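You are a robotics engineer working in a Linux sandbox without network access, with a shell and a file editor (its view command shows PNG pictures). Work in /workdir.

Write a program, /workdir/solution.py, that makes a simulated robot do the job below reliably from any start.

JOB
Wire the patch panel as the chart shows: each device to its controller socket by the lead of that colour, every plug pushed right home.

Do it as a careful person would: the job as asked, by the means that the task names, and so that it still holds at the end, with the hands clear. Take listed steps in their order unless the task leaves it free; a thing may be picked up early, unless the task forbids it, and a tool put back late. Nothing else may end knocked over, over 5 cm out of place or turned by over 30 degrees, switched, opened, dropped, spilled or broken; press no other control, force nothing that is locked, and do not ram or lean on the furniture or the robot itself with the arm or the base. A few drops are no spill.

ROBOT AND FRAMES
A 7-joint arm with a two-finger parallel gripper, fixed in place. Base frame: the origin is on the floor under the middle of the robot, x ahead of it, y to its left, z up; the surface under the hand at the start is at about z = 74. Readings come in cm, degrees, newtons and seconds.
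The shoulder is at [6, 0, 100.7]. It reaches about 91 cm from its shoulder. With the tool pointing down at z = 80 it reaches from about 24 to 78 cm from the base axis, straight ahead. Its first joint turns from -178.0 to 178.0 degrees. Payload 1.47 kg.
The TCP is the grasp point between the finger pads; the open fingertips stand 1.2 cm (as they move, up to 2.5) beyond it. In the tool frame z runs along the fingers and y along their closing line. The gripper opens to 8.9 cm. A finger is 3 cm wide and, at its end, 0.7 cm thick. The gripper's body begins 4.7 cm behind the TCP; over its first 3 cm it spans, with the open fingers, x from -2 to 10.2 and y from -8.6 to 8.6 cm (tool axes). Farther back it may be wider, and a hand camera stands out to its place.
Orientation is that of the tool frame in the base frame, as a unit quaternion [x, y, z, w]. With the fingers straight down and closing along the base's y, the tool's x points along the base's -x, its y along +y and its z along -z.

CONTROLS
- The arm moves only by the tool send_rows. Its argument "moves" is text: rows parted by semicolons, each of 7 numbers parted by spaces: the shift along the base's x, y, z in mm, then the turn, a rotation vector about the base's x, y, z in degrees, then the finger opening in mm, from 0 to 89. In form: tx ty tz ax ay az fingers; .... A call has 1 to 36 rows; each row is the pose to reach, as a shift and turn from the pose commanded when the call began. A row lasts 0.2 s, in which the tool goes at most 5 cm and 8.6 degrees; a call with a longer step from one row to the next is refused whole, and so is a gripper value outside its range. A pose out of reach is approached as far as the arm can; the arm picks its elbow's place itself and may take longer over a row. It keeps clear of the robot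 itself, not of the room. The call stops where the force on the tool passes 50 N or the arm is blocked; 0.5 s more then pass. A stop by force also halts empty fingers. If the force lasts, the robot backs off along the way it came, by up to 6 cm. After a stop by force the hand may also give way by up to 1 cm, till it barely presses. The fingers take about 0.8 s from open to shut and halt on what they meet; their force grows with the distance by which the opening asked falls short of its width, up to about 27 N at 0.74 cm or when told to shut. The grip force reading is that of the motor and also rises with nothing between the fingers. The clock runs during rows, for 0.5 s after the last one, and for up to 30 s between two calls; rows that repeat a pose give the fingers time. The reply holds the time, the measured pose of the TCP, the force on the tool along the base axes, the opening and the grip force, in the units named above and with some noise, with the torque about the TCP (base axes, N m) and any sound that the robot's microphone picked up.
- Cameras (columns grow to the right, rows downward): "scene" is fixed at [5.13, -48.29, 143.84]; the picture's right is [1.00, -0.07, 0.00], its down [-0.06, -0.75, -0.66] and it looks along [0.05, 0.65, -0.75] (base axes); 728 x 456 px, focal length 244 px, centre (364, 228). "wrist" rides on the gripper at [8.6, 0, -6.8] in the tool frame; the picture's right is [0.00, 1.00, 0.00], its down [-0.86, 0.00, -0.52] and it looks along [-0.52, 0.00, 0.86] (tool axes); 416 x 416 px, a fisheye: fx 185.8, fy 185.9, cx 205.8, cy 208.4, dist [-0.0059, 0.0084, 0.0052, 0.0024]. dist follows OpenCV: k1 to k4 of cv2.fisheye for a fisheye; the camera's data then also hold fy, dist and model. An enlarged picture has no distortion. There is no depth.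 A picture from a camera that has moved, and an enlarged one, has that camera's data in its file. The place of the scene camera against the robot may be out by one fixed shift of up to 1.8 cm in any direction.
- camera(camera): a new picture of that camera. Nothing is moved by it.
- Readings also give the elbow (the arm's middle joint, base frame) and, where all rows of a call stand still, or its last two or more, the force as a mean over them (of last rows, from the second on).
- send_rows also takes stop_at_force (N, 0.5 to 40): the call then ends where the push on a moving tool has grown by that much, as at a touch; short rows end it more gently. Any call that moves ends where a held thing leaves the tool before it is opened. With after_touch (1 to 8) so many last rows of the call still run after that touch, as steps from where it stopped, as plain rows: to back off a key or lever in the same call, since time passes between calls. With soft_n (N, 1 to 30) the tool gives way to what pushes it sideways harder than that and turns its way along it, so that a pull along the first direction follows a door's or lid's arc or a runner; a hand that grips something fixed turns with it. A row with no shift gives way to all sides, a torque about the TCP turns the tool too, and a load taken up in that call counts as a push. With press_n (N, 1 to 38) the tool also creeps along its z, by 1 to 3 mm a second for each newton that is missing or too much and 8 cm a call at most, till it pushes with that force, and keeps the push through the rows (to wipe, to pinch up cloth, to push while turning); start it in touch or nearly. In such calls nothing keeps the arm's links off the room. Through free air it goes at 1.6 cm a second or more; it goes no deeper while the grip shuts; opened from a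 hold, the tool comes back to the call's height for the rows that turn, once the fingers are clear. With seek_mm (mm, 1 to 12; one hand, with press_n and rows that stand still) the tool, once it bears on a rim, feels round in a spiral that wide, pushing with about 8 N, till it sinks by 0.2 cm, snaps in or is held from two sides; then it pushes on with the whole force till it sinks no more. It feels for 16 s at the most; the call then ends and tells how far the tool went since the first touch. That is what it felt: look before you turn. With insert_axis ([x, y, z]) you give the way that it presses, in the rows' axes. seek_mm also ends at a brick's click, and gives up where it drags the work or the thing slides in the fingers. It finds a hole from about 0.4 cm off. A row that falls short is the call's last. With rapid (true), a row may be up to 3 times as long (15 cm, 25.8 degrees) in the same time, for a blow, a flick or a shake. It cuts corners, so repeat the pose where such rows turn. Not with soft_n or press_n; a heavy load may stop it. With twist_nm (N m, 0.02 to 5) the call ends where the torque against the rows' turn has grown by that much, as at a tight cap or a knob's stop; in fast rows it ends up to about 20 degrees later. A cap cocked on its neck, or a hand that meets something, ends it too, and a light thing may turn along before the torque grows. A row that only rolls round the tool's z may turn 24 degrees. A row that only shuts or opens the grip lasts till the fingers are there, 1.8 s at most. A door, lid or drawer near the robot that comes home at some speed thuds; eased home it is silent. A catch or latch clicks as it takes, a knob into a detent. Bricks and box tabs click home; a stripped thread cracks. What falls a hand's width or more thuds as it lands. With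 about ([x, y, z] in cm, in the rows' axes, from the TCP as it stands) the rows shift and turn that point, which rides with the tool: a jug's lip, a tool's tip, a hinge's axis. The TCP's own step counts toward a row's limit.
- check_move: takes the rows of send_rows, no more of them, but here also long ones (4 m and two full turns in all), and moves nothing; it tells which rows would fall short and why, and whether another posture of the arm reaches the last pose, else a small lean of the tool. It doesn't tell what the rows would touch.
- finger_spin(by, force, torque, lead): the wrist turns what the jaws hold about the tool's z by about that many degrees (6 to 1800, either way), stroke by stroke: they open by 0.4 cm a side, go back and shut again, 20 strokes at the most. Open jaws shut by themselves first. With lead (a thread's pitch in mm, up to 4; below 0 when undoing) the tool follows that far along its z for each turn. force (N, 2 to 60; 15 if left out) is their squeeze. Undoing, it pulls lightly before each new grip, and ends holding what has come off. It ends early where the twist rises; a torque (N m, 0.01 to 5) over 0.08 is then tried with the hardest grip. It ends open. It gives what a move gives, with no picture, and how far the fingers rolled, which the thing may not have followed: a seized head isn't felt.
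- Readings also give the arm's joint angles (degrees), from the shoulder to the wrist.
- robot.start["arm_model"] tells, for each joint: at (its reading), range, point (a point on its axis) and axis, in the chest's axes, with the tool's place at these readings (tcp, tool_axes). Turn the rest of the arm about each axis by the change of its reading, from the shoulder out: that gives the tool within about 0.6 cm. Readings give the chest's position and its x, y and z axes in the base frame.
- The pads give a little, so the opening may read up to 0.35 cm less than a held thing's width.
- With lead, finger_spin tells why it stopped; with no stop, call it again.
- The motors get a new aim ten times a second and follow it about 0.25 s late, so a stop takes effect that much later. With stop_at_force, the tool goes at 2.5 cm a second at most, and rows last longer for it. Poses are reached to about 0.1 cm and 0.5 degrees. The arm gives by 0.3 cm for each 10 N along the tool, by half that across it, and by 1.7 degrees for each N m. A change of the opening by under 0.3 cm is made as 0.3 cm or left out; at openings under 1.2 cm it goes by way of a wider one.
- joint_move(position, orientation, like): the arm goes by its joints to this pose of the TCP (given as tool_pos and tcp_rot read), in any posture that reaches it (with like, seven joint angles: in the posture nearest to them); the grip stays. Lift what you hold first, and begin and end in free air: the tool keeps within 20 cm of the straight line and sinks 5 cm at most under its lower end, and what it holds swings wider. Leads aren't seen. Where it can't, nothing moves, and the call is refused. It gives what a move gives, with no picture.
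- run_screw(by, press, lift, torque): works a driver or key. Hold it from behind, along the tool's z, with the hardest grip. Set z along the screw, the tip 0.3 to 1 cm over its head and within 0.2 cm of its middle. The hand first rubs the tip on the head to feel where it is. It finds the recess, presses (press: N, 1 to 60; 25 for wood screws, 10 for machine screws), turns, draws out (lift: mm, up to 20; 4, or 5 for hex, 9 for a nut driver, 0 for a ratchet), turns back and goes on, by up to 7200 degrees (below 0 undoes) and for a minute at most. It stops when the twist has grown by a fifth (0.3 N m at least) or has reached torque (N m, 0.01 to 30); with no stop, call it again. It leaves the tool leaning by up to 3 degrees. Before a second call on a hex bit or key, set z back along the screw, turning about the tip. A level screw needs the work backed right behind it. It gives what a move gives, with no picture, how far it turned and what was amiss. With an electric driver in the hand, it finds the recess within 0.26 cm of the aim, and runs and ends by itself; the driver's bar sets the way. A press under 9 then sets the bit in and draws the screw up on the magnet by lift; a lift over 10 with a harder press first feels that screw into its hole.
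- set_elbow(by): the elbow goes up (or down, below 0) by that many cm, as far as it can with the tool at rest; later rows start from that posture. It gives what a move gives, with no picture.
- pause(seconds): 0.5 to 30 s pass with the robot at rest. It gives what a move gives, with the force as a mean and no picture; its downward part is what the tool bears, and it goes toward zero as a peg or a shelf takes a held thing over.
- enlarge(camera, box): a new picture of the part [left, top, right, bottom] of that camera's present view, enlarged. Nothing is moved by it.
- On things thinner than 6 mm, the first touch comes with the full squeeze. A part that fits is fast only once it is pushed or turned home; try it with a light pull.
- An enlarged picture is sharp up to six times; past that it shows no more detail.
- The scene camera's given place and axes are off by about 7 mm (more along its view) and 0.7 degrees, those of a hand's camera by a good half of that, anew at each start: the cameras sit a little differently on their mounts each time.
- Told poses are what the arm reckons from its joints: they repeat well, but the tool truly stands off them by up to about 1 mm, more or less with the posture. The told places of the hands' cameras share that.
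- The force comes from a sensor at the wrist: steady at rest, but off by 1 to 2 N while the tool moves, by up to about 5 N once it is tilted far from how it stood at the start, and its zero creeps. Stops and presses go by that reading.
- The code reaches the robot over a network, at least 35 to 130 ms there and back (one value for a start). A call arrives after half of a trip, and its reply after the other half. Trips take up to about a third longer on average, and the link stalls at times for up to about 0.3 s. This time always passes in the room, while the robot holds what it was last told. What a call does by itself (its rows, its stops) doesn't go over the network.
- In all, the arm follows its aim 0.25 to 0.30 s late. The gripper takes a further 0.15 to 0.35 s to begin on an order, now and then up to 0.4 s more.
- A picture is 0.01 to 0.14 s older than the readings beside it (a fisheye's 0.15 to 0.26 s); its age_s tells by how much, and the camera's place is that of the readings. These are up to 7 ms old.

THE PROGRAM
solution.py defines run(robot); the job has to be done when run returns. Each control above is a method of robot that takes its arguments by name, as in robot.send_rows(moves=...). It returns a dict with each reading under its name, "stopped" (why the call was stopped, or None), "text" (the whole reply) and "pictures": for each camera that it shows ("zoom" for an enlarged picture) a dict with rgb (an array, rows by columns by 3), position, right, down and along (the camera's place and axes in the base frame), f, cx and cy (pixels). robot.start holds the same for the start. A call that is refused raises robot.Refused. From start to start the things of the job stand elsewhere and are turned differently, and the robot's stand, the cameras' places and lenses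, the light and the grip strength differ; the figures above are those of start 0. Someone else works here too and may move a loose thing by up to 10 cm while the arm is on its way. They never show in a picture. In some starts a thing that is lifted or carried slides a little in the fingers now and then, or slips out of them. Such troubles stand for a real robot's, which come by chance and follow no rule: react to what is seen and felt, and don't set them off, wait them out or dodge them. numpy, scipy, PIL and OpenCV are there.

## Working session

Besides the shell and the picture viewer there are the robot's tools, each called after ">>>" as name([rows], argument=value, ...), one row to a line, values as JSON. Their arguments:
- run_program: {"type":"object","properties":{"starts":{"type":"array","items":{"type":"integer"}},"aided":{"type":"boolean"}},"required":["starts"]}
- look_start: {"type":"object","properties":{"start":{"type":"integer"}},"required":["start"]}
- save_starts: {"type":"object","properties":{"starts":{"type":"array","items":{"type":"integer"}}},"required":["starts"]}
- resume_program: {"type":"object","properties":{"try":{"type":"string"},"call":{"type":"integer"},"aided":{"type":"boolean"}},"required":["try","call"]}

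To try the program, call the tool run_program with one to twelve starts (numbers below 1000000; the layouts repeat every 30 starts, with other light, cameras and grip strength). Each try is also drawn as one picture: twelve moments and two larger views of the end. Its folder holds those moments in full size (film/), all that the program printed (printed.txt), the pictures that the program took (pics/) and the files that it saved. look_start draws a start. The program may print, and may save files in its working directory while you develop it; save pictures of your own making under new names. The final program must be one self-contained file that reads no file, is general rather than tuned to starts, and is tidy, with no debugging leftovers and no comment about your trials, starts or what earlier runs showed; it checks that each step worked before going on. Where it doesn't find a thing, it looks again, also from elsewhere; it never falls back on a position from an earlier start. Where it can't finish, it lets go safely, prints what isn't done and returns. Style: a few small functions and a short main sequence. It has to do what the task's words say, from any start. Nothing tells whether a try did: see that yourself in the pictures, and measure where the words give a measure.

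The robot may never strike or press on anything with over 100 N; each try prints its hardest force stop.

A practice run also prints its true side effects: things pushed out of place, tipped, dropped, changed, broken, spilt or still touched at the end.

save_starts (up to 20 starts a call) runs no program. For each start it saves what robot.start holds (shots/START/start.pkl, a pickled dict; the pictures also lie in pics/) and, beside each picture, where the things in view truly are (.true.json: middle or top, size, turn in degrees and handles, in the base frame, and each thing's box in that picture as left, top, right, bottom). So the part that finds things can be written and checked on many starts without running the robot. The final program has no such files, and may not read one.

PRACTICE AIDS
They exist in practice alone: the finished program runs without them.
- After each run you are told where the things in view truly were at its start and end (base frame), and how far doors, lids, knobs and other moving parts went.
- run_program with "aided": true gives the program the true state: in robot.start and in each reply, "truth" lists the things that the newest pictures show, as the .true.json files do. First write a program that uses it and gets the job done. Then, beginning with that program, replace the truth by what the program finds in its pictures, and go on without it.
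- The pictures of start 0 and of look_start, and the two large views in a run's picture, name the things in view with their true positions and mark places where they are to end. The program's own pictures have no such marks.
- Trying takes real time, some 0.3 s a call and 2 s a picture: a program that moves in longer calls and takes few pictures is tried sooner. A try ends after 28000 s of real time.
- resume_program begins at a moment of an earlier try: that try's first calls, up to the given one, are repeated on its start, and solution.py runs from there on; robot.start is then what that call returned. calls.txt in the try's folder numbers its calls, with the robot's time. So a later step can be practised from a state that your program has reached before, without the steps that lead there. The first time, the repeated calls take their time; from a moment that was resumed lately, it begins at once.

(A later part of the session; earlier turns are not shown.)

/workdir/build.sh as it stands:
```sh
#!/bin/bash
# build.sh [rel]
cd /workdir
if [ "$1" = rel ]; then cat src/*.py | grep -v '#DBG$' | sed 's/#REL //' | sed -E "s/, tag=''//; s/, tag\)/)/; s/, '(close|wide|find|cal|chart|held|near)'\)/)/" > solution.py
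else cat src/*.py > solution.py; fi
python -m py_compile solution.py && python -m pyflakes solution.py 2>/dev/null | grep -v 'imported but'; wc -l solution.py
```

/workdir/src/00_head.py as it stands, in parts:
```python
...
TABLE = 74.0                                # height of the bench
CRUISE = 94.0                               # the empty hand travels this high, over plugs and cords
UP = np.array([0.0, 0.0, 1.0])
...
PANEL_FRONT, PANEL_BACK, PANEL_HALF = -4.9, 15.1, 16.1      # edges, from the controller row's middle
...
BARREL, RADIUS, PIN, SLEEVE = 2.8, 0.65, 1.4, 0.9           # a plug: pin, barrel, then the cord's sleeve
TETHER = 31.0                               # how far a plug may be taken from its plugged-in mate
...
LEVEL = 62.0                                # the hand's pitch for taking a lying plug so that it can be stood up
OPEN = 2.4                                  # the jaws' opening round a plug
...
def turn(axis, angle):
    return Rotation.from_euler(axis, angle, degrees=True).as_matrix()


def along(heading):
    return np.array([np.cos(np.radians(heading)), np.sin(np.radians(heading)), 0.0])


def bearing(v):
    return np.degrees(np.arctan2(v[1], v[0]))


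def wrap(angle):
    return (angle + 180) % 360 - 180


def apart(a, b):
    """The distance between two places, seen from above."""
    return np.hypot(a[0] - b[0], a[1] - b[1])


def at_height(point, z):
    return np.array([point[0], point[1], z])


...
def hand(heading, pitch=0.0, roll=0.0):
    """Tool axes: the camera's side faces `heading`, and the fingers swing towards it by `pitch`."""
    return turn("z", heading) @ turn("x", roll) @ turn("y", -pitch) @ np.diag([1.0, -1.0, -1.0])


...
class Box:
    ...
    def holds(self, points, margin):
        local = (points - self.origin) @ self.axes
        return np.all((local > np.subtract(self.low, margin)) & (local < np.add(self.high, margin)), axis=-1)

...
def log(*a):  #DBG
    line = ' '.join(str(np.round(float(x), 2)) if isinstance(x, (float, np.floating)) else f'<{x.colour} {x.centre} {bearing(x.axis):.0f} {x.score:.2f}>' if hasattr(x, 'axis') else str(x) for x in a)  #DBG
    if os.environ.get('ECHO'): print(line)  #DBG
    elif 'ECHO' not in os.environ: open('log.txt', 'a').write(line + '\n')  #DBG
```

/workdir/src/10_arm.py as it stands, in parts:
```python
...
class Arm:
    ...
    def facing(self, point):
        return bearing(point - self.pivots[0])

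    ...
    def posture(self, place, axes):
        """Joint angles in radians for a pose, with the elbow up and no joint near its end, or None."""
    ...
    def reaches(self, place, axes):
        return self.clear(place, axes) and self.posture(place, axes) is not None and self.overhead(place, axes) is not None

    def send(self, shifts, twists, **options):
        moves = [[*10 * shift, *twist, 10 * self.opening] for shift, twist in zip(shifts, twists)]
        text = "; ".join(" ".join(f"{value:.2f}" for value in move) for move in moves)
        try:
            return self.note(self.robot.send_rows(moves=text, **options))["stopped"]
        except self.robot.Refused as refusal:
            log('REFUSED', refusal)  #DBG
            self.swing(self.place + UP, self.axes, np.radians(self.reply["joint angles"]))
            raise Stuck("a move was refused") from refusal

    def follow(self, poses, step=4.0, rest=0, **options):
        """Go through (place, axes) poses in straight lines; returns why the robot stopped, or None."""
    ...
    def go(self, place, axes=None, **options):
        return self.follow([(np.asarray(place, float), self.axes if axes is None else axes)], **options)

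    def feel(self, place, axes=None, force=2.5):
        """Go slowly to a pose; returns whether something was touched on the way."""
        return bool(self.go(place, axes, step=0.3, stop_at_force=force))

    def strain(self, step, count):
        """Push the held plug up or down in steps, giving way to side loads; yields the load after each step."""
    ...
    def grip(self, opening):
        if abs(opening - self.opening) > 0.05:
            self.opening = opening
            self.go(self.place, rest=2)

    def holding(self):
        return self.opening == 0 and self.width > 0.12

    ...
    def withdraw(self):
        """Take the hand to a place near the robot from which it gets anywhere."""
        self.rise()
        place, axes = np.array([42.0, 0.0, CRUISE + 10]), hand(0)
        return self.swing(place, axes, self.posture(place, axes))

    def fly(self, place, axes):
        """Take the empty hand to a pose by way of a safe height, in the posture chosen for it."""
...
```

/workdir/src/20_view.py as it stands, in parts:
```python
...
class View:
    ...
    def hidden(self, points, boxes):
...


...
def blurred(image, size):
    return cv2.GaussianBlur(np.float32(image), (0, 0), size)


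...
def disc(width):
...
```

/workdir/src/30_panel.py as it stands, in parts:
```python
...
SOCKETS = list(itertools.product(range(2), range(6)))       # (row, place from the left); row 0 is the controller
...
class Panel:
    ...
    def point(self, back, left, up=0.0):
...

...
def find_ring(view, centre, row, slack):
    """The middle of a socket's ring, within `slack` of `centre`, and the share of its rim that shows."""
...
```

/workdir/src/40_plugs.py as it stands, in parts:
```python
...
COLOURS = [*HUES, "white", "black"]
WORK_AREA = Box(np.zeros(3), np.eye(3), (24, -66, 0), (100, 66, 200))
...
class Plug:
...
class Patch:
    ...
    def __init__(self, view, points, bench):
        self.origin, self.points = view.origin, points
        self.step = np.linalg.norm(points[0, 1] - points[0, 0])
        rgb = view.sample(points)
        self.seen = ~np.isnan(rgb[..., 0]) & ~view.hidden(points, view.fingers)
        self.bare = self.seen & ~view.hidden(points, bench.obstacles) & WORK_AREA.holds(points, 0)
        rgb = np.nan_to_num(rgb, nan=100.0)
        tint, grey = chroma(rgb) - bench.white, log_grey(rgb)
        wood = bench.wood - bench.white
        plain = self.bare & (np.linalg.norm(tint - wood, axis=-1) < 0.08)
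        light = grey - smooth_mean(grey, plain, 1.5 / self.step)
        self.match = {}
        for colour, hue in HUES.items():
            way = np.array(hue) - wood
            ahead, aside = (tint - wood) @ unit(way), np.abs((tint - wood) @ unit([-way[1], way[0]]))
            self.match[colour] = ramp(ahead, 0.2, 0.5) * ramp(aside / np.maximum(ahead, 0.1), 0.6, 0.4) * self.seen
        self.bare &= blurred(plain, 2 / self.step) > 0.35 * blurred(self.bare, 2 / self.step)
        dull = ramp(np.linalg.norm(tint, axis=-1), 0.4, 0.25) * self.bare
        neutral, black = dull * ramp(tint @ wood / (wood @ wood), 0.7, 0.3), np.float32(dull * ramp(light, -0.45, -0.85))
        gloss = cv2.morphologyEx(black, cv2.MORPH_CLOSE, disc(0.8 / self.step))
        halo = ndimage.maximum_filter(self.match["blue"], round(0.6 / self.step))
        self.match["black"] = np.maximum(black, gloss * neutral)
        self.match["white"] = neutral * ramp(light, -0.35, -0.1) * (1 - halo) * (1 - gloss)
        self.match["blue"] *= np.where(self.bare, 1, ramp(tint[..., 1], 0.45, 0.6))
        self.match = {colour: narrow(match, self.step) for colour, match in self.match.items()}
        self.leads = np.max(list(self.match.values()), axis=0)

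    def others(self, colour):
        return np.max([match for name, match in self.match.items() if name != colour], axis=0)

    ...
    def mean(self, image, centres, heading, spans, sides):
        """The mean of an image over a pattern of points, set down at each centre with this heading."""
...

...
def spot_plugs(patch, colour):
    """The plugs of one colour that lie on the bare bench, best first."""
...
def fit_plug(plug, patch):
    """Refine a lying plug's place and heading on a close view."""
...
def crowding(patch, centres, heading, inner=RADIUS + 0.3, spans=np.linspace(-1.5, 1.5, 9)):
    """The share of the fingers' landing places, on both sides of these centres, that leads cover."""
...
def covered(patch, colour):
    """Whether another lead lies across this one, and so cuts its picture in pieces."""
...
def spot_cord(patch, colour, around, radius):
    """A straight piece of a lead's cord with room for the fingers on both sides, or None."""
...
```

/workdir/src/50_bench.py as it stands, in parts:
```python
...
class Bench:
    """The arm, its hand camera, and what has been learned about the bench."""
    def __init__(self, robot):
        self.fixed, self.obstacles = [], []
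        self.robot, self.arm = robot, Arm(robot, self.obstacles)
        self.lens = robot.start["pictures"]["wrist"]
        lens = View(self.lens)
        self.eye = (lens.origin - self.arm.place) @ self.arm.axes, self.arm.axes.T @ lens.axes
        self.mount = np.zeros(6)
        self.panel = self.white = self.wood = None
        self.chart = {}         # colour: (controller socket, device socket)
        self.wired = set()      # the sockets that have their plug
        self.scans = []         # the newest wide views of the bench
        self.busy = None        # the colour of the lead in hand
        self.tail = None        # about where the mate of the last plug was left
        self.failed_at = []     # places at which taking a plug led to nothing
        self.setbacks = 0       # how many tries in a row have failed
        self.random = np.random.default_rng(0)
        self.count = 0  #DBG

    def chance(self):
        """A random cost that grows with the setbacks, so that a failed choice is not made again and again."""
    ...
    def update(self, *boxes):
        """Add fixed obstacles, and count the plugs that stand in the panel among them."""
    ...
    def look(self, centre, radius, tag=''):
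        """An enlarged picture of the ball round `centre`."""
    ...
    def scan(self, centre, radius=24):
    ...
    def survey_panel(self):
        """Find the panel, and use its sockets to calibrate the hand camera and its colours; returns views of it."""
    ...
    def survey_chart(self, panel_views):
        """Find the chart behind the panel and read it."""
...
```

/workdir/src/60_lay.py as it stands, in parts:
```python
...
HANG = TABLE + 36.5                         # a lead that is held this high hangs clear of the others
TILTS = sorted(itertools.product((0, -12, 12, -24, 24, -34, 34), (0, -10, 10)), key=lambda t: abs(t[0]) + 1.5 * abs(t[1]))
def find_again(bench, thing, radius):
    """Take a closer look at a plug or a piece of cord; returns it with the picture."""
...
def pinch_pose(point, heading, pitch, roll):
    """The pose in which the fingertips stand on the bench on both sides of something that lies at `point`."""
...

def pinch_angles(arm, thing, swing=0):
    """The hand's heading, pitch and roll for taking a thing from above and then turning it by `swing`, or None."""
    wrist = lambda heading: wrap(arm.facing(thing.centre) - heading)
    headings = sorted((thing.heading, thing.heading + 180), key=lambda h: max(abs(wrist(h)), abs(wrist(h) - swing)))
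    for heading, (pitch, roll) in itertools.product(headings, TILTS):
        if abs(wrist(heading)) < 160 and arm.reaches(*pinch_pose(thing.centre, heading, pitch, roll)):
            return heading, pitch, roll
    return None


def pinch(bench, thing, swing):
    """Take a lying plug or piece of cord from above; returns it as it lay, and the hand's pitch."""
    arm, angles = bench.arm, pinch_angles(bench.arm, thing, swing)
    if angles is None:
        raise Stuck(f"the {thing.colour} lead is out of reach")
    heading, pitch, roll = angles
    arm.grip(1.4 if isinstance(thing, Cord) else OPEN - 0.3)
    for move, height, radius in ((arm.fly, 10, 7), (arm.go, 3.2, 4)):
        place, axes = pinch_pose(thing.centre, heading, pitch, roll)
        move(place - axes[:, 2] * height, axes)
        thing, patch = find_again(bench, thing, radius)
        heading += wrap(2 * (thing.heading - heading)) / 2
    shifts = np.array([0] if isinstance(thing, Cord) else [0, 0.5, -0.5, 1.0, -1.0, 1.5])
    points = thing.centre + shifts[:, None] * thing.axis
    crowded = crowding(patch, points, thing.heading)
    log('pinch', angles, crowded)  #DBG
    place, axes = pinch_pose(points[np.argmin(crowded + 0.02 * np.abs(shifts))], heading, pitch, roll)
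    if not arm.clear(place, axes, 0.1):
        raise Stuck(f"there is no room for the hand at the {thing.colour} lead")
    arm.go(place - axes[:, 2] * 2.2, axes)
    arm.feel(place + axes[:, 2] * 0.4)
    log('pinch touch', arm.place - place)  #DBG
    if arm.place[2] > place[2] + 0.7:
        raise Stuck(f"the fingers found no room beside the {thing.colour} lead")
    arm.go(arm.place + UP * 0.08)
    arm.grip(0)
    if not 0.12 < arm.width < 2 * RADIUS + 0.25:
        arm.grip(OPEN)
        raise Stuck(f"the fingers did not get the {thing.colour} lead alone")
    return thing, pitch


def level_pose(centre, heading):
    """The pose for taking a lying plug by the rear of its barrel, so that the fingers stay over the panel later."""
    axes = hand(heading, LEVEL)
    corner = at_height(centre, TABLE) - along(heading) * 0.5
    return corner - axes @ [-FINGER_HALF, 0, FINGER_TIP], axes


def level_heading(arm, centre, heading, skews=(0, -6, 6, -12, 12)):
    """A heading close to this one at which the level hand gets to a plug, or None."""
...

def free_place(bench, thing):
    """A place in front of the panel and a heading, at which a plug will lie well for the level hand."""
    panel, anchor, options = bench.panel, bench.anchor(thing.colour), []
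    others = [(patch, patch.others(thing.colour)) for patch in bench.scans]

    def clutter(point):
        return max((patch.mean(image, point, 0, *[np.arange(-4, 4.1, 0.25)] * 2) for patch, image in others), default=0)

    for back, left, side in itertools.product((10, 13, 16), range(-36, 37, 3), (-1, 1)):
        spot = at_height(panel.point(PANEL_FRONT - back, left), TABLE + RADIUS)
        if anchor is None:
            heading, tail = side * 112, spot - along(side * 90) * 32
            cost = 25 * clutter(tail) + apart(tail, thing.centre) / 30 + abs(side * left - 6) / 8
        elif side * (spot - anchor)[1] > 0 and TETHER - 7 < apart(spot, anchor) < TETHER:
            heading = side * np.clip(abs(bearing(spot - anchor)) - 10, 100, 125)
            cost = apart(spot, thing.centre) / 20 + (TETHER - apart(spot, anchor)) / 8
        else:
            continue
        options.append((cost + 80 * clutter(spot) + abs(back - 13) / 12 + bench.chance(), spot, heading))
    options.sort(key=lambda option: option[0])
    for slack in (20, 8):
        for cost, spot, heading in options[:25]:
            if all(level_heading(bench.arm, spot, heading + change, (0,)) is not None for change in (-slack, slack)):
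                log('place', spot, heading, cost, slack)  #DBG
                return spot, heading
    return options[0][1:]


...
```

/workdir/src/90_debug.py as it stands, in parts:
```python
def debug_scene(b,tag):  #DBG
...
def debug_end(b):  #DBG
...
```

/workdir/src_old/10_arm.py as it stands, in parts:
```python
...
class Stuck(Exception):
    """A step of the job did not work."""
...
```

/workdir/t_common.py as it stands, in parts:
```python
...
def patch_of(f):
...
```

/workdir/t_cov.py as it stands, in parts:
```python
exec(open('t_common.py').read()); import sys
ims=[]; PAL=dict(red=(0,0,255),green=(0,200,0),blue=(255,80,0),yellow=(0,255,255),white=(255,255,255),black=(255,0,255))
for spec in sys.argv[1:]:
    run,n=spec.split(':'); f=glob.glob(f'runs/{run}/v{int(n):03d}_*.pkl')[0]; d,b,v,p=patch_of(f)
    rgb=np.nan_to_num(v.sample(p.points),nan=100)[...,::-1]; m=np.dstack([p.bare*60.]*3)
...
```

View /workdir/v/m.jpg

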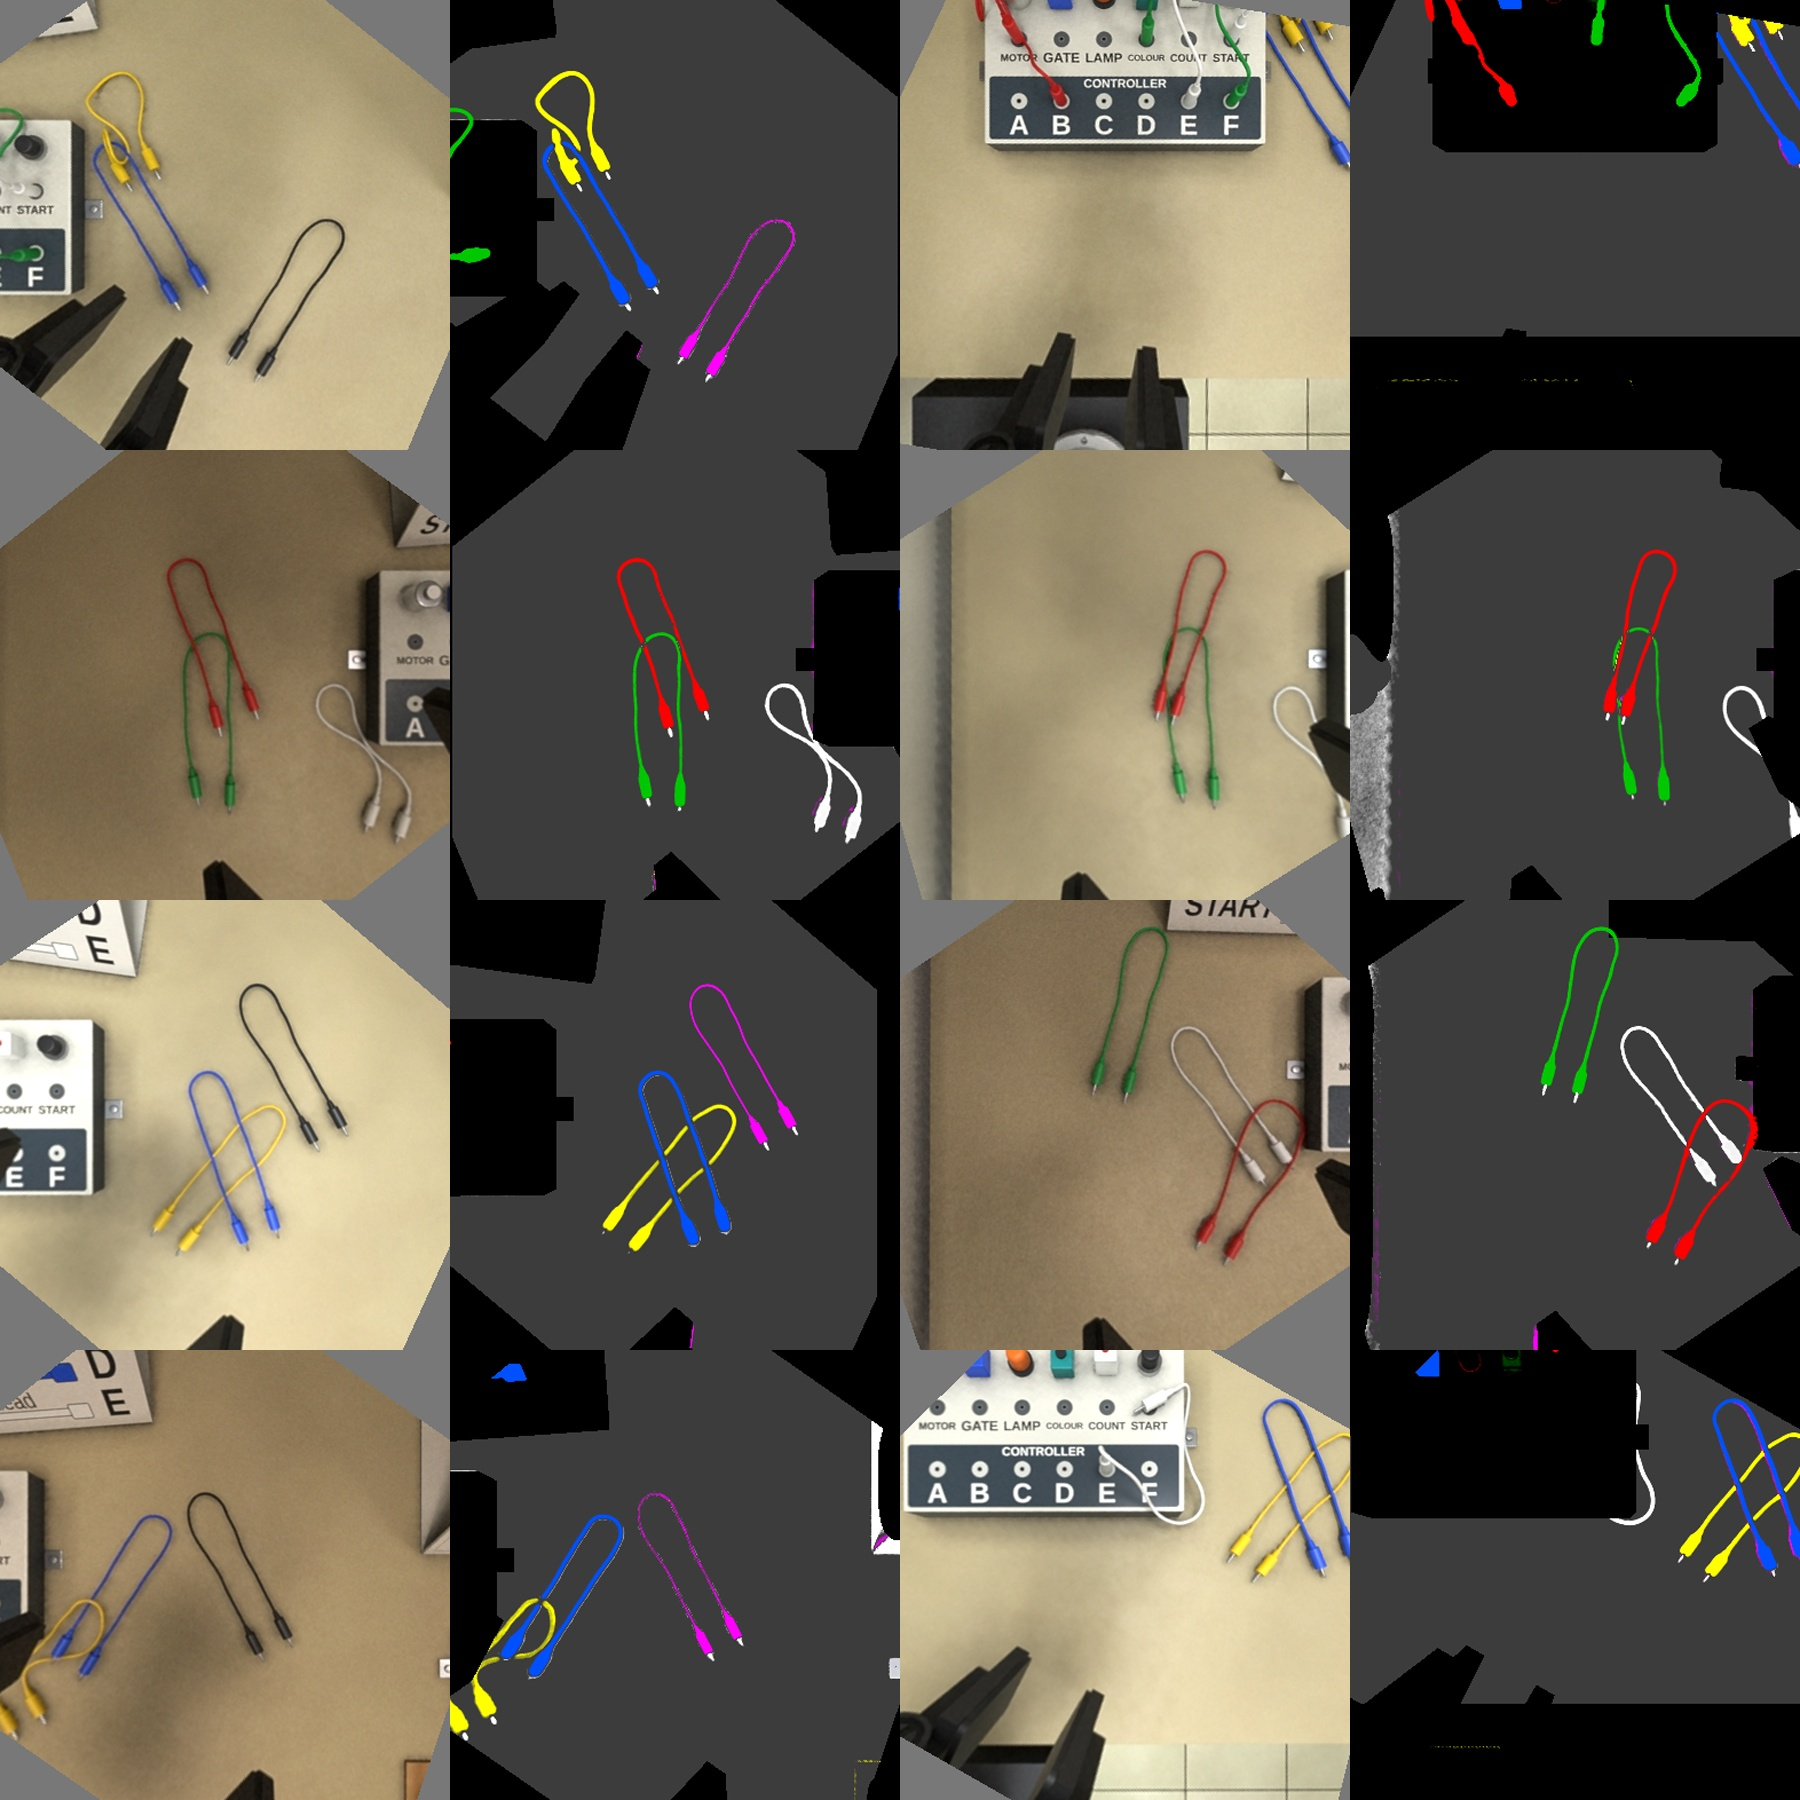

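```bash
cd /workdir && python - <<'EOF'
s=open('src/40_plugs.py').read()
s=s.replace('''        self.bare &= blurred(plain, 2 / self.step) > 0.35 * blurred(self.bare, 2 / self.step)
''','')
s=s.replace('''        self.seen = ~np.isnan(rgb[..., 0]) & ~view.hidden(points, view.fingers)
        self.bare = self.seen & ~view.hidden(points, bench.obstacles) & WORK_AREA.holds(points, 0)
''','''        fingers, fixtures = view.hidden(points, view.fingers), view.hidden(points, bench.obstacles)
        self.seen = ~np.isnan(rgb[..., 0]) & ~fingers
        self.bare = self.seen & ~fixtures & WORK_AREA.holds(points, 0)
''')
s=s.replace('''        self.leads = np.max(list(self.match.values()), axis=0)
''','''        self.leads = np.max(list(self.match.values()), axis=0)
        strange = ~(plain | fingers | fixtures) & (self.leads < 0.3)
        self.strange = cv2.morphologyEx(np.float32(strange), cv2.MORPH_OPEN, disc(1.2 / self.step))
''')
open('src/40_plugs.py','w').write(s)

s=open('src/60_lay.py').read()
s=s.replace('''along(heading) * 0.5
    return corner''','''along(heading) * 0.7
    return corner''')
a=s.index('def pinch(bench'); b=s.index('def level_pose')
s=s[:a]+'''def pinch(bench, thing, swing):
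    """Take a lying plug or piece of cord from above; returns it as it lay."""
    arm = bench.arm
    arm.grip(1.4 if isinstance(thing, Cord) else OPEN - 0.3)
    angles = pinch_angles(arm, thing, swing)
    for move, height, radius in ((arm.fly, 10, 7), (arm.go, 3.2, 4)):
        place, axes = pinch_pose(thing.centre, *angles)
        move(place - axes[:, 2] * height, axes)
        thing, patch = find_again(bench, thing, radius)
        angles = pinch_angles(arm, thing, swing, near=arm.heading)
    shifts = np.array([0] if isinstance(thing, Cord) else [0, 0.5, -0.5, 1.0, -1.0, 1.5])
    points = thing.centre + shifts[:, None] * thing.axis
    crowded = crowding(patch, points, thing.heading)
    blocked = [not arm.clear(*pinch_pose(point, *angles)) for point in points]
    log('pinch', np.round(angles), crowded)  #DBG
    place, axes = pinch_pose(points[np.argmin(crowded + 0.02 * np.abs(shifts) + blocked)], *angles)
    arm.go(place - axes[:, 2] * 2.2, axes)
    arm.feel(place + axes[:, 2] * 0.4)
    log('pinch touch', arm.place - place)  #DBG
    if arm.place[2] > place[2] + 0.7:
        raise Stuck(f"the fingers found no room beside the {thing.colour} lead")
    arm.go(arm.place + UP * 0.08)
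    arm.grip(0)
    if not 0.12 < arm.width < 2 * RADIUS + 0.25:
        arm.grip(OPEN)
        raise Stuck(f"the fingers did not get the {thing.colour} lead alone")
    bench.held = thing.colour, angles[1]
    return thing


'''+s[b:]
a=s.index('def pinch_angles'); b=s.index('def pinch(bench')
s=s[:a]+'''def pinch_angles(arm, thing, swing=0, near=None):
    """The hand's heading, pitch and roll for taking a thing from above and then turning it by `swing`."""
    wrist = lambda heading: wrap(arm.facing(thing.centre) - heading)
    headings = sorted((thing.heading, thing.heading + 180), key=lambda h: max(abs(wrist(h)), abs(wrist(h) - swing)))
    if near is not None:
        headings = [near + wrap(2 * (thing.heading - near)) / 2]
    for heading, (pitch, roll) in itertools.product(headings, TILTS):
        if abs(wrist(heading)) < 165 and arm.reaches(*pinch_pose(thing.centre, heading, pitch, roll)):
            return heading, pitch, roll
    raise Stuck(f"the {thing.colour} lead is out of reach")


'''+s[b:]
a=s.index('def free_place')
s=s[:a]+'''def tail_place(bench, spot, heading):
    """Where the other end of a loose lead is put, for the held one to lie at `spot` with this heading."""
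    return np.array([bench.panel.origin[0] + PANEL_FRONT - 17, spot[1] - np.sign(heading) * 32, spot[2]])


def free_place(bench, colour, start, sides=(-1, 1)):
    """A place in front of the panel and a heading, at which a plug will lie well for the level hand."""
    panel, anchor, options = bench.panel, bench.anchor(colour), []
    others = [(patch, patch.others(colour) + patch.strange * patch.seen) for patch in bench.scans]

    def clutter(point):
        return max((patch.mean(image, point, 0, *[np.arange(-4, 4.1, 0.25)] * 2) for patch, image in others), default=0)

    for back, left, side in itertools.product((10, 13, 16), range(-36, 37, 3), sides):
        spot = at_height(panel.point(PANEL_FRONT - back, left), TABLE + RADIUS)
        if anchor is None:
            heading, tail = side * 112, tail_place(bench, spot, side)
            beyond = side * (spot - panel.socket(*bench.chart[colour][0]))[1]
            cost = 30 * clutter(tail) + 20 * clutter((tail + spot) / 2) + apart(tail, start) / 30 + abs(beyond - 14) / 8
        elif side * (spot - anchor)[1] > 0 and TETHER - 7 < apart(spot, anchor) < TETHER:
            heading = side * np.clip(abs(bearing(spot - anchor)) - 10, 100, 125)
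            cost = apart(spot, start) / 20 + (TETHER - apart(spot, anchor)) / 8
        else:
            continue
        options.append((cost + 80 * clutter(spot) + abs(back - 13) / 12 + bench.chance(), spot, heading))
    options.sort(key=lambda option: option[0])
    for slack in (20, 8):
        for cost, spot, heading in options[:25]:
            if all(level_heading(bench.arm, spot, heading + change, (0,)) is not None for change in (-slack, slack)):
                log('place', spot, heading, cost, slack)  #DBG
                return spot, heading
    return options[0][1:]


def within_tether(point, anchor):
    """The nearest place to `point` to which a lead reaches from its plugged-in end."""
    if anchor is None or apart(point, anchor) < TETHER - 2:
        return point
    return at_height(anchor + (point - anchor) * (TETHER - 2) / apart(point, anchor), point[2])


def put_down(bench, spot, heading, swing, by_way_of=()):
    """Carry the held end of a lead to `spot`, turning it by `swing`, so that its cord trails straight behind it."""
    arm, (colour, pitch) = bench.arm, bench.held
    anchor, first = bench.anchor(colour), arm.heading
    if anchor is None:
        tail = at_height(tail_place(bench, spot, heading), HANG)
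        stops = [tail + (at_height(spot, HANG) - tail) * share for share in (0.05, 0.3)]
    else:
        stops = [within_tether(np.array([spot[0], y, TABLE + 12]), anchor) for y in (arm.place[1], spot[1])]
    way = [(within_tether(arm.place - arm.axes[:, 2] * 7, anchor), arm.axes), *by_way_of]
    way += [arm.leaning(stop, first + swing * share, pitch) for stop, share in zip(stops, (0.5, 1))]
    if arm.follow([*way, (at_height(spot, TABLE + 7), hand(first + swing, pitch))], step=3.2) or not arm.holding():
        raise Stuck(f"the {colour} lead did not stay in the hand")
    arm.feel(at_height(spot, TABLE + 2))
    arm.grip(OPEN)
    arm.go(arm.place + UP * 10, rest=1)


def lay_out(bench, thing):
    """Move a lead, by a plug or its cord, to the free bench before the panel; returns the plug that lies there."""
    arm, anchor = bench.arm, bench.anchor(thing.colour)
    spot, heading = free_place(bench, thing.colour, thing.centre)
    orbit = 0 if anchor is None else bearing(spot - anchor) % 360 - bearing(thing.centre - anchor) % 360
    needed = lambda lying: orbit + wrap(heading - lying.heading - orbit)
    travel = arm.facing(spot) - arm.facing(thing.centre)
    thing = pinch(bench, thing, needed(thing) - travel)
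    wrist = wrap(arm.facing(thing.centre) - arm.heading) + travel
    put_down(bench, spot, heading, wrist - np.clip(wrist - needed(thing), -155, 155))
    laid = find_again(bench, Plug(spot, along(heading), thing.colour), 7)
    log('laid', wrap(laid[0].heading - heading), apart(laid[0].centre, spot))  #DBG
    return laid


def lay_back(bench):
    """Lift what the hand holds off the panel and lay it out on the bench again."""
    arm, (colour, pitch) = bench.arm, bench.held
    spot, heading = free_place(bench, colour, arm.place, [np.sign(arm.heading)])
    height = HANG + 9 if bench.anchor(colour) is None else TABLE + 19
    high = at_height((arm.place + spot) / 2, height)
    put_down(bench, spot, heading, heading - arm.heading, [arm.leaning(high, arm.heading, min(pitch, 40))])


'''
open('src/60_lay.py','w').write(s)

s=open('src/10_arm.py').read()
s=s.replace('''    def send(self''','''    def leaning(self, place, heading, pitch):
        """A pose in free air with this pitch, or with as much of it as the arm can manage there."""
        tilts = (hand(heading, pitch * share) for share in (1, 0.75, 0.5, 0.25))
        return place, next((axes for axes in tilts if self.posture(place, axes) is not None), hand(heading))

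    def send(self''')
open('src/10_arm.py','w').write(s)

s=open('src/50_bench.py').read()
s=s.replace('''        self.busy = None        # the colour of the lead in hand
''','''        self.held = None        # the colour of the lead last taken, and the hand's pitch at which it lies flat
        self.headings = {}      # socket: the heading of the hand that put its plug in
''')
open('src/50_bench.py','w').write(s)
EOF
cat > src/65_plug_in.py <<'EOF'
# ---------------------------------------------------------------- plugging in

def ready(bench, plug, patch):
    """The heading at which the level hand can take a plug just where it lies, or None."""
    crowded = crowding(patch, plug.centre, plug.heading, RADIUS + 0.35, np.linspace(-2.2, 0.4, 9))
    heading = level_heading(bench.arm, plug.centre, plug.heading) if crowded < 0.08 + 0.02 * bench.setbacks else None
    log('ready', plug, crowded, heading)  #DBG
    return heading


def take_level(bench, plug, heading):
    """Take a lying plug, straight and by the right part, with the level hand; returns its tip in the tool frame."""
    arm = bench.arm
    arm.grip(OPEN)
    place, axes = level_pose(plug.centre, heading)
    arm.fly(place + UP * 3.5, axes)
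    for _ in range(3):
        plug, patch = find_again(bench, plug, 4.5)
        heading = ready(bench, plug, patch)
        if heading is None:
            break
        place, axes = level_pose(plug.centre, heading)
        arm.go(place + UP * 2, axes)
        arm.feel(place - UP * 0.3)
        log('level touch', arm.place - place)  #DBG
        if arm.place[2] < place[2] + 0.2:
            arm.go(at_height(place, arm.place[2] + 0.06), axes)
            arm.grip(0)
            bench.held = plug.colour, LEVEL
            held = fit_plug(Plug(plug.centre, along(heading), plug.colour), bench.patch(plug.centre, 3.3, 'held'))
            ahead, aside, _ = (held.centre - plug.centre) @ turn("z", heading)
            log('held', arm.width, ahead, aside, wrap(held.heading - heading), held.score)  #DBG
            if abs(arm.width - 2 * RADIUS) < 0.1 and abs(ahead) < 0.3 and abs(wrap(held.heading - heading)) < 6:
                return (plug.centre + along(heading) * (ahead + BARREL / 2 + PIN) - arm.place) @ arm.axes
            arm.grip(OPEN)
        arm.go(arm.place + UP * 3.5, rest=1)
    raise Stuck(f"the {plug.colour} plug could not be taken straight")


def stand_up(bench, colour, socket, tip):
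    """Lift the held plug, turn its pin down and bring it over its socket.

    A lead's first plug comes in low from the front, which leaves its mate on the bench.  The second comes
    from high up behind the socket, which lays the slack of the cord there and not under the plug.
    """
    arm, anchor, target = bench.arm, bench.anchor(colour), bench.panel.socket(*socket)
    tip_at = lambda point, axes: (point - axes @ tip, axes)
    if anchor is None:
        upright = hand(np.sign(arm.heading) * 118, LEVEL - 90)
        way = [(arm.place + UP * 7, arm.axes), tip_at(target + [-10, 0, 3.5], upright), tip_at(target + UP * 1.8, upright)]
        stopped = arm.follow(way, step=3)
    else:
        heading = np.copysign(130, (target - anchor)[1]) * (-1) ** (bench.setbacks // 2)
        behind, upright = -along(heading), hand(heading, LEVEL - 90)
        lift = [(within_tether(arm.place + UP * 10, anchor), arm.axes),
                arm.leaning(anchor + [-9, 0, 18], 0.4 * (arm.heading + heading), 20)]
        sweep = [(anchor + behind * 12 + UP * 23, hand(0.7 * heading))]
        drop = [tip_at(target + behind * 9 + UP * 9, hand(heading, -15)), tip_at(target + UP * 5.5, upright)]
        stopped = arm.follow(lift, step=3) or arm.follow(sweep, step=1, stop_at_force=5) or arm.follow(drop, step=3)
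    if stopped or not arm.holding():
        raise Stuck(f"the {colour} plug did not get to its socket")


def wipe(arm, target, tip, sense):
    """Circle the pin outwards just over the panel, to push away a cord that lies at a socket."""
    angles = np.arange(0, 721, 40)
    circle = [target + along(sense * angle) * min(0.3 + angle / 200, 1.9) + UP * 0.15 for angle in angles]
    arm.follow([(point - arm.axes @ tip, arm.axes) for point in (*circle, target + UP * 0.3)], step=1, stop_at_force=5)


def push_home(arm, target, tip):
    """Push the held plug down at `target`; returns whether its pin went into a hole, and whether it went home."""
    depth = lambda: (target - arm.place - arm.axes @ tip)[2]
    arm.go(at_height(target - arm.axes @ tip, arm.place[2]))
    arm.feel(target - UP * 1.0 - arm.axes @ tip, force=2)
    eased, snapped, trace = depth(), False, []
    for load in arm.strain(-0.2, 20):
        trace.append(f'{depth():.2f}:{load:.0f}' + '*' * ("snap" in str(arm.reply.get("heard"))))  #DBG
        snapped = snapped or "snap" in str(arm.reply.get("heard"))
        eased = depth() if load < 8 and not snapped else eased
        if load > (11 if snapped else 19 if depth() > 0.5 else 6):
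            break
    log('SEAT', snapped, depth() - eased, *trace)  #DBG
    return depth() > 0.5, snapped and depth() > eased + 0.4


def draw_out(arm, target, tip):
    """Lift the held plug until its pin is clear of the socket."""
    clear = target[2] + 0.4 - (arm.axes @ tip)[2]
    for _ in arm.strain(0.3, 12):
        if arm.place[2] > clear:
            break
    arm.go(at_height(arm.place, max(arm.place[2], clear)))


def leave_panel(arm):
    """Let go and back away, without taking a cord along."""
    arm.grip(OPEN)
    start, back = arm.place - arm.axes[:, 2] * 3.5, -along(arm.heading)
    for aside in (0, 0, 2.5, 5, -3):
        clear = start + back * aside
        if not arm.follow([(clear, arm.axes), (at_height(clear, CRUISE), arm.axes)], step=0.5, stop_at_force=3.5):
            return
        log('SNAG', aside, arm.place - start)  #DBG


def plug_in(bench, colour, socket, tip):
    """Put the held plug into its socket and push it home."""
    arm, target = bench.arm, bench.panel.socket(*socket)
    stand_up(bench, colour, socket, tip)
    arm.feel(target + UP * 1.0 - arm.axes @ tip, force=4)
    ring, share = find_ring(bench.look(target + UP, 3.0, 'near'), target, socket[0], 0.3)
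    log('ring', socket, ring - target, share)  #DBG
    target = ring if share > 0.8 else target
    offsets, wipes = [(0, 0), (0.25, 0), (-0.25, 0), (0, 0.2), (0, -0.2), (0.5, 0), (-0.5, 0)], 0
    while offsets and wipes < 3 and arm.holding():
        entered, home = push_home(arm, target + turn("z", arm.heading) @ [*offsets[0], 0], tip)
        if home:
            bench.wired.add(socket)
            bench.headings[socket] = arm.heading
            bench.update()
            return leave_panel(arm)
        bench.look(target + UP, 3.5, 'miss')  #DBG
        draw_out(arm, target, tip)
        if entered or wipes == 0:
            wipe(arm, target, tip, (-1) ** wipes)
            bench.look(target + UP, 3.5, 'wiped')  #DBG
            wipes += 1
        else:
            offsets.pop(0)
    raise Stuck(f"the {colour} plug did not go home")


def unplug(bench, colour, socket):
    """Draw a plug out of its socket and lay its lead out afresh."""
    arm, target = bench.arm, bench.panel.socket(*socket)
    axes, (place, level) = hand(bench.headings[socket], LEVEL - 90), level_pose(UP * (TABLE + RADIUS), 0)
    tip = ([BARREL / 2 + PIN, 0, TABLE + RADIUS] - place) @ level
    grasp = target - UP * PIN - axes @ tip
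    bench.wired.discard(socket)
    bench.update()
    arm.grip(OPEN)
    arm.fly(grasp - axes[:, 2] * 6, axes)
    arm.feel(grasp, force=5)
    arm.grip(0)
    log('UNPLUG', socket, arm.place - grasp, arm.width)  #DBG
    if arm.holding():
        bench.held = colour, LEVEL
        draw_out(arm, target, tip)
    if not arm.holding():
        raise Stuck(f"the {colour} plug could not be drawn out")
    lay_back(bench)


EOF
cat > src/70_main.py <<'EOF'
# ---------------------------------------------------------------- the job

def zones(panel):
    """Places to look at: before the panel, left and right of it, and then farther out."""
    left = panel.origin[1]
    near = [panel.point(-14, 0), (55, (left + 72) / 2), (55, (left - 72) / 2)]
    return [at_height(point, TABLE) for point in (*near, (38, 38), (38, -38), (66, 45), (66, -45))]


def effort(bench, patches, patch, plug):
    """How unpromising it is to go on with this plug now."""
    crowded = min(crowding(patch, plug.centre + np.outer([0, 0.8, -0.8], plug.axis), plug.heading))
    strange = patch.mean(patch.strange, plug.centre, 0, *[np.linspace(-3, 3, 9)] * 2)
    buried = any(covered(other, plug.colour) for other in patches)
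    outer = abs(bench.chart[plug.colour][1][1] - 2.5)       # cords come to lie over the devices next to their own
    distance = apart(plug.centre, bench.panel.point(-16, 0))
    failed = sum(apart(plug.centre, place) < 2 for place in bench.failed_at)
    log('  effort', plug, crowded, strange, buried, distance, failed)  #DBG
    return 12 * crowded + 40 * strange + 1.5 * buried + 0.5 * outer + 10 * (1 - plug.score) + distance / 25 + 3 * failed


def in_reach(arm, thing):
    try:
        return bool(pinch_angles(arm, thing))
    except Stuck:
        return False


def choose_plug(bench, colours):
    """The loose plug of these colours that is best to go on with, and its picture; failing that a piece of cord."""
    anchor, places, patches, seen = bench.anchor(colours[0]), zones(bench.panel), [], []
    if anchor is not None:
        places = [anchor + [-14, np.clip((bench.tail - anchor)[1], -14, 14), 0], *sorted(places[:3], key=lambda p: apart(p, anchor))]
    for place in places:
        patches.append(bench.scan(place))
        seen += [(plug, patches[-1]) for colour in colours for plug in spot_plugs(patches[-1], colour)
                 if anchor is None or apart(plug.centre, anchor) < TETHER + 14]
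        if anchor is not None or len(patches) >= 3:
            costs = [effort(bench, patches, patch, plug) for plug, patch in seen]
            for n in np.argsort(costs):
                if costs[n] < (7 if len(patches) < len(places) else 11) and in_reach(bench.arm, seen[n][0]):
                    return seen[n]
    for patch, colour in itertools.product(patches, colours if anchor is None else ()):
        cord = spot_cord(patch, colour, patch.points.mean(axis=(0, 1)), 30)
        if cord and effort(bench, patches, patch, cord) < 11 and in_reach(bench.arm, cord):
            return cord, patch
    return None, None


def wire_one(bench):
    """Put one more plug home: the mate of the last one, or else the first of another lead."""
    ends = {colour: [s for s in sockets if s in bench.wired] for colour, sockets in bench.chart.items()}
    begun = [colour for colour in ends if len(ends[colour]) == 1][:1]
    plug, patch = choose_plug(bench, begun or [colour for colour in ends if not ends[colour]])
    if begun and (plug is None or ends[begun[0]][0][0] == 1 or bench.setbacks % 5 == 4):
        unplug(bench, begun[0], ends[begun[0]][0])
        raise Stuck(f"the {begun[0]} lead has to be begun again")
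    if plug is None:
        raise Stuck("no plug could be found to take")
    socket = bench.chart[plug.colour][len(begun)]
    log('PLUG', plug, socket)  #DBG
    heading = ready(bench, plug, patch) if begun or plug.centre[0] < bench.panel.origin[0] - 12 and bench.setbacks % 2 else None
    bench.failed_at.append(plug.centre)
    for _ in range(2):
        if heading is None:
            plug, patch = lay_out(bench, plug)
            heading = ready(bench, plug, patch)
            bench.failed_at[-1] = plug.centre
    if heading is None:
        raise Stuck(f"the {plug.colour} plug would not lie well")
    bench.tail = plug.centre - along(heading) * 30
    tip = take_level(bench, plug, heading)
    bench.failed_at.pop()
    plug_in(bench, plug.colour, socket, tip)


def let_go(bench):
    """Put away what the hand still holds, and take the hand up."""
    arm = bench.arm
    if arm.holding():
        try:
            lay_back(bench)
        except Stuck:
            if arm.holding():
                arm.feel(at_height(arm.place, TABLE + 2))
    leave_panel(arm) if arm.place[2] < TABLE + 10 else arm.grip(OPEN)


def run(robot):
    bench = Bench(robot)
    pickle.dump(robot.start, open('start.pkl', 'wb'))  #DBG
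    try:
        bench.survey_chart(bench.survey_panel())
        for _ in range(36):
            if len(bench.wired) == len(SOCKETS):
                break
            try:
                wire_one(bench)
                bench.setbacks = 0
                debug_scene(bench, 'ok')  #DBG
            except Stuck as trouble:
                log('STUCK', trouble)  #DBG
                debug_scene(bench, 'fail')  #DBG
                bench.setbacks += 1
                let_go(bench)
            if bench.arm.reply['clock'] > 1500 or bench.setbacks > 6: break  #DBG
        debug_end(bench)  #DBG
        bench.arm.withdraw()
    except Stuck as trouble:
        print("Stopped:", trouble)
    print('wired', len(bench.wired))  #DBG
EOF
cat > t_eff.py <<'EOF'
exec(open('t_common.py').read()); import sys
for spec in sys.argv[1:]:
    run,n=spec.split(':'); f=glob.glob(f'runs/{run}/v{int(n):03d}_*.pkl')[0]; d,b,v,p=patch_of(f)
    for c in COLOURS:
        P=spot_plugs(p,c)
        if P: log(spec,c,covered(p,c),*[f'{q.centre[:2]} {q.score:.2f} s{p.mean(p.strange,q.centre,0,*[np.linspace(-3,3,9)]*2):.2f}' for q in P])
EOF
./build.sh; python t_eff.py 012_start0:62 012_start0:60 012_start3:10 012_start8:10 012_start1:10 012_start3:11 012_start3:9 012_start1:11 012_start8:27
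```

```text
1241 solution.py
012_start0:62 blue True [ 48.79 -35.14] 1.00 s0.00 [ 46.67 -31.75] 1.00 s0.00
012_start0:62 yellow True [ 63.25 -29.15] 0.99 s0.00 [ 61.66 -25.6 ] 0.94 s0.00 [ 64.87 -24.05] 0.74 s0.00 [ 73.25 -24.36] 0.68 s0.00 [ 65.53 -25.96] 0.61 s0.00
012_start0:62 black False [ 37.92 -43.61] 0.99 s0.00 [ 40.09 -40.28] 0.97 s0.00
012_start0:60 red False [64.24 12.82] 0.61 s0.00
012_start0:60 blue False [ 46.78 -31.61] 0.99 s0.00 [ 61.54 -27.58] 0.64 s0.27 [ 54.21 -31.52] 0.63 s0.00
012_start0:60 yellow True [ 61.31 -25.72] 0.83 s0.18 [ 62.39 -29.07] 0.58 s0.43
012_start3:10 red True [51.89 35.24] 0.99 s0.00 [49.92 39.42] 0.95 s0.00
012_start3:10 green True [41.31 42.16] 0.99 s0.00 [40.32 37.93] 0.97 s0.00
012_start3:10 white False [37.86 20.48] 0.98 s0.00 [36.45 16.67] 0.97 s0.05 [45.71 20.79] 0.76 s0.00
012_start8:10 red False [51.81 26.6 ] 0.99 s0.00 [51.35 24.54] 0.96 s0.00
012_start8:10 green True [41.73 24.2 ] 0.98 s0.00 [41.16 20.16] 0.97 s0.00
012_start8:10 white False [36.31  3.9 ] 0.88 s0.10
012_start1:10 red False [42.01 23.54] 1.00 s0.00 [39.89 20.15] 0.99 s0.00 [53.74 11.56] 0.78 s0.00
012_start1:10 green False [61.35 36.81] 0.98 s0.00 [60.56 32.8 ] 0.96 s0.00
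012_start1:10 white True [51.69 14.16] 0.95 s0.00 [49.24 17.21] 0.91 s0.00 [31.95 59.62] 0.67 s0.42
012_start3:11 blue True [ 46.25 -13.46] 1.00 s0.00 [ 44.13 -16.85] 1.00 s0.00
012_start3:11 yellow True [ 39.05 -10.07] 0.86 s0.00 [37.09 -6.64] 0.80 s0.08
012_start3:11 white True [ 58.95 -60.18] 0.73 s0.10 [ 43.48 -60.58] 0.61 s0.00 [ 59.76 -58.21] 0.56 s0.14
012_start3:11 black False [ 48.56 -40.71] 0.91 s0.00 [ 46.87 -37.04] 0.89 s0.00
012_start3:9 blue True [ 44.04 -17.01] 1.00 s0.00 [ 46.16 -13.43] 1.00 s0.00
012_start3:9 yellow True [ 39.02 -10.1 ] 1.00 s0.00 [36.9  -6.71] 1.00 s0.00 [ 49.66 -18.  ] 0.66 s0.00 [ 48.06 -18.  ] 0.65 s0.00
012_start3:9 white False [36.56 16.73] 0.94 s0.00 [38.03 20.54] 0.94 s0.00 [45.47 20.29] 0.72 s0.00
012_start1:11 blue False [ 63.67 -38.78] 1.00 s0.00 [ 63.69 -34.63] 1.00 s0.00 [ 81.47 -36.12] 0.58 s0.00
012_start1:11 yellow True [ 46.81 -24.18] 1.00 s0.00 [ 44.98 -27.71] 1.00 s0.00
012_start1:11 black True [ 51.55 -43.8 ] 0.85 s0.00 [ 49.35 -40.56] 0.85 s0.00
012_start8:27 blue False [ 41.89 -42.79] 0.99 s0.00 [ 44.4  -46.28] 0.89 s0.00
012_start8:27 yellow True [ 41.1  -36.72] 1.00 s0.00 [ 43.7  -33.67] 0.99 s0.00
```

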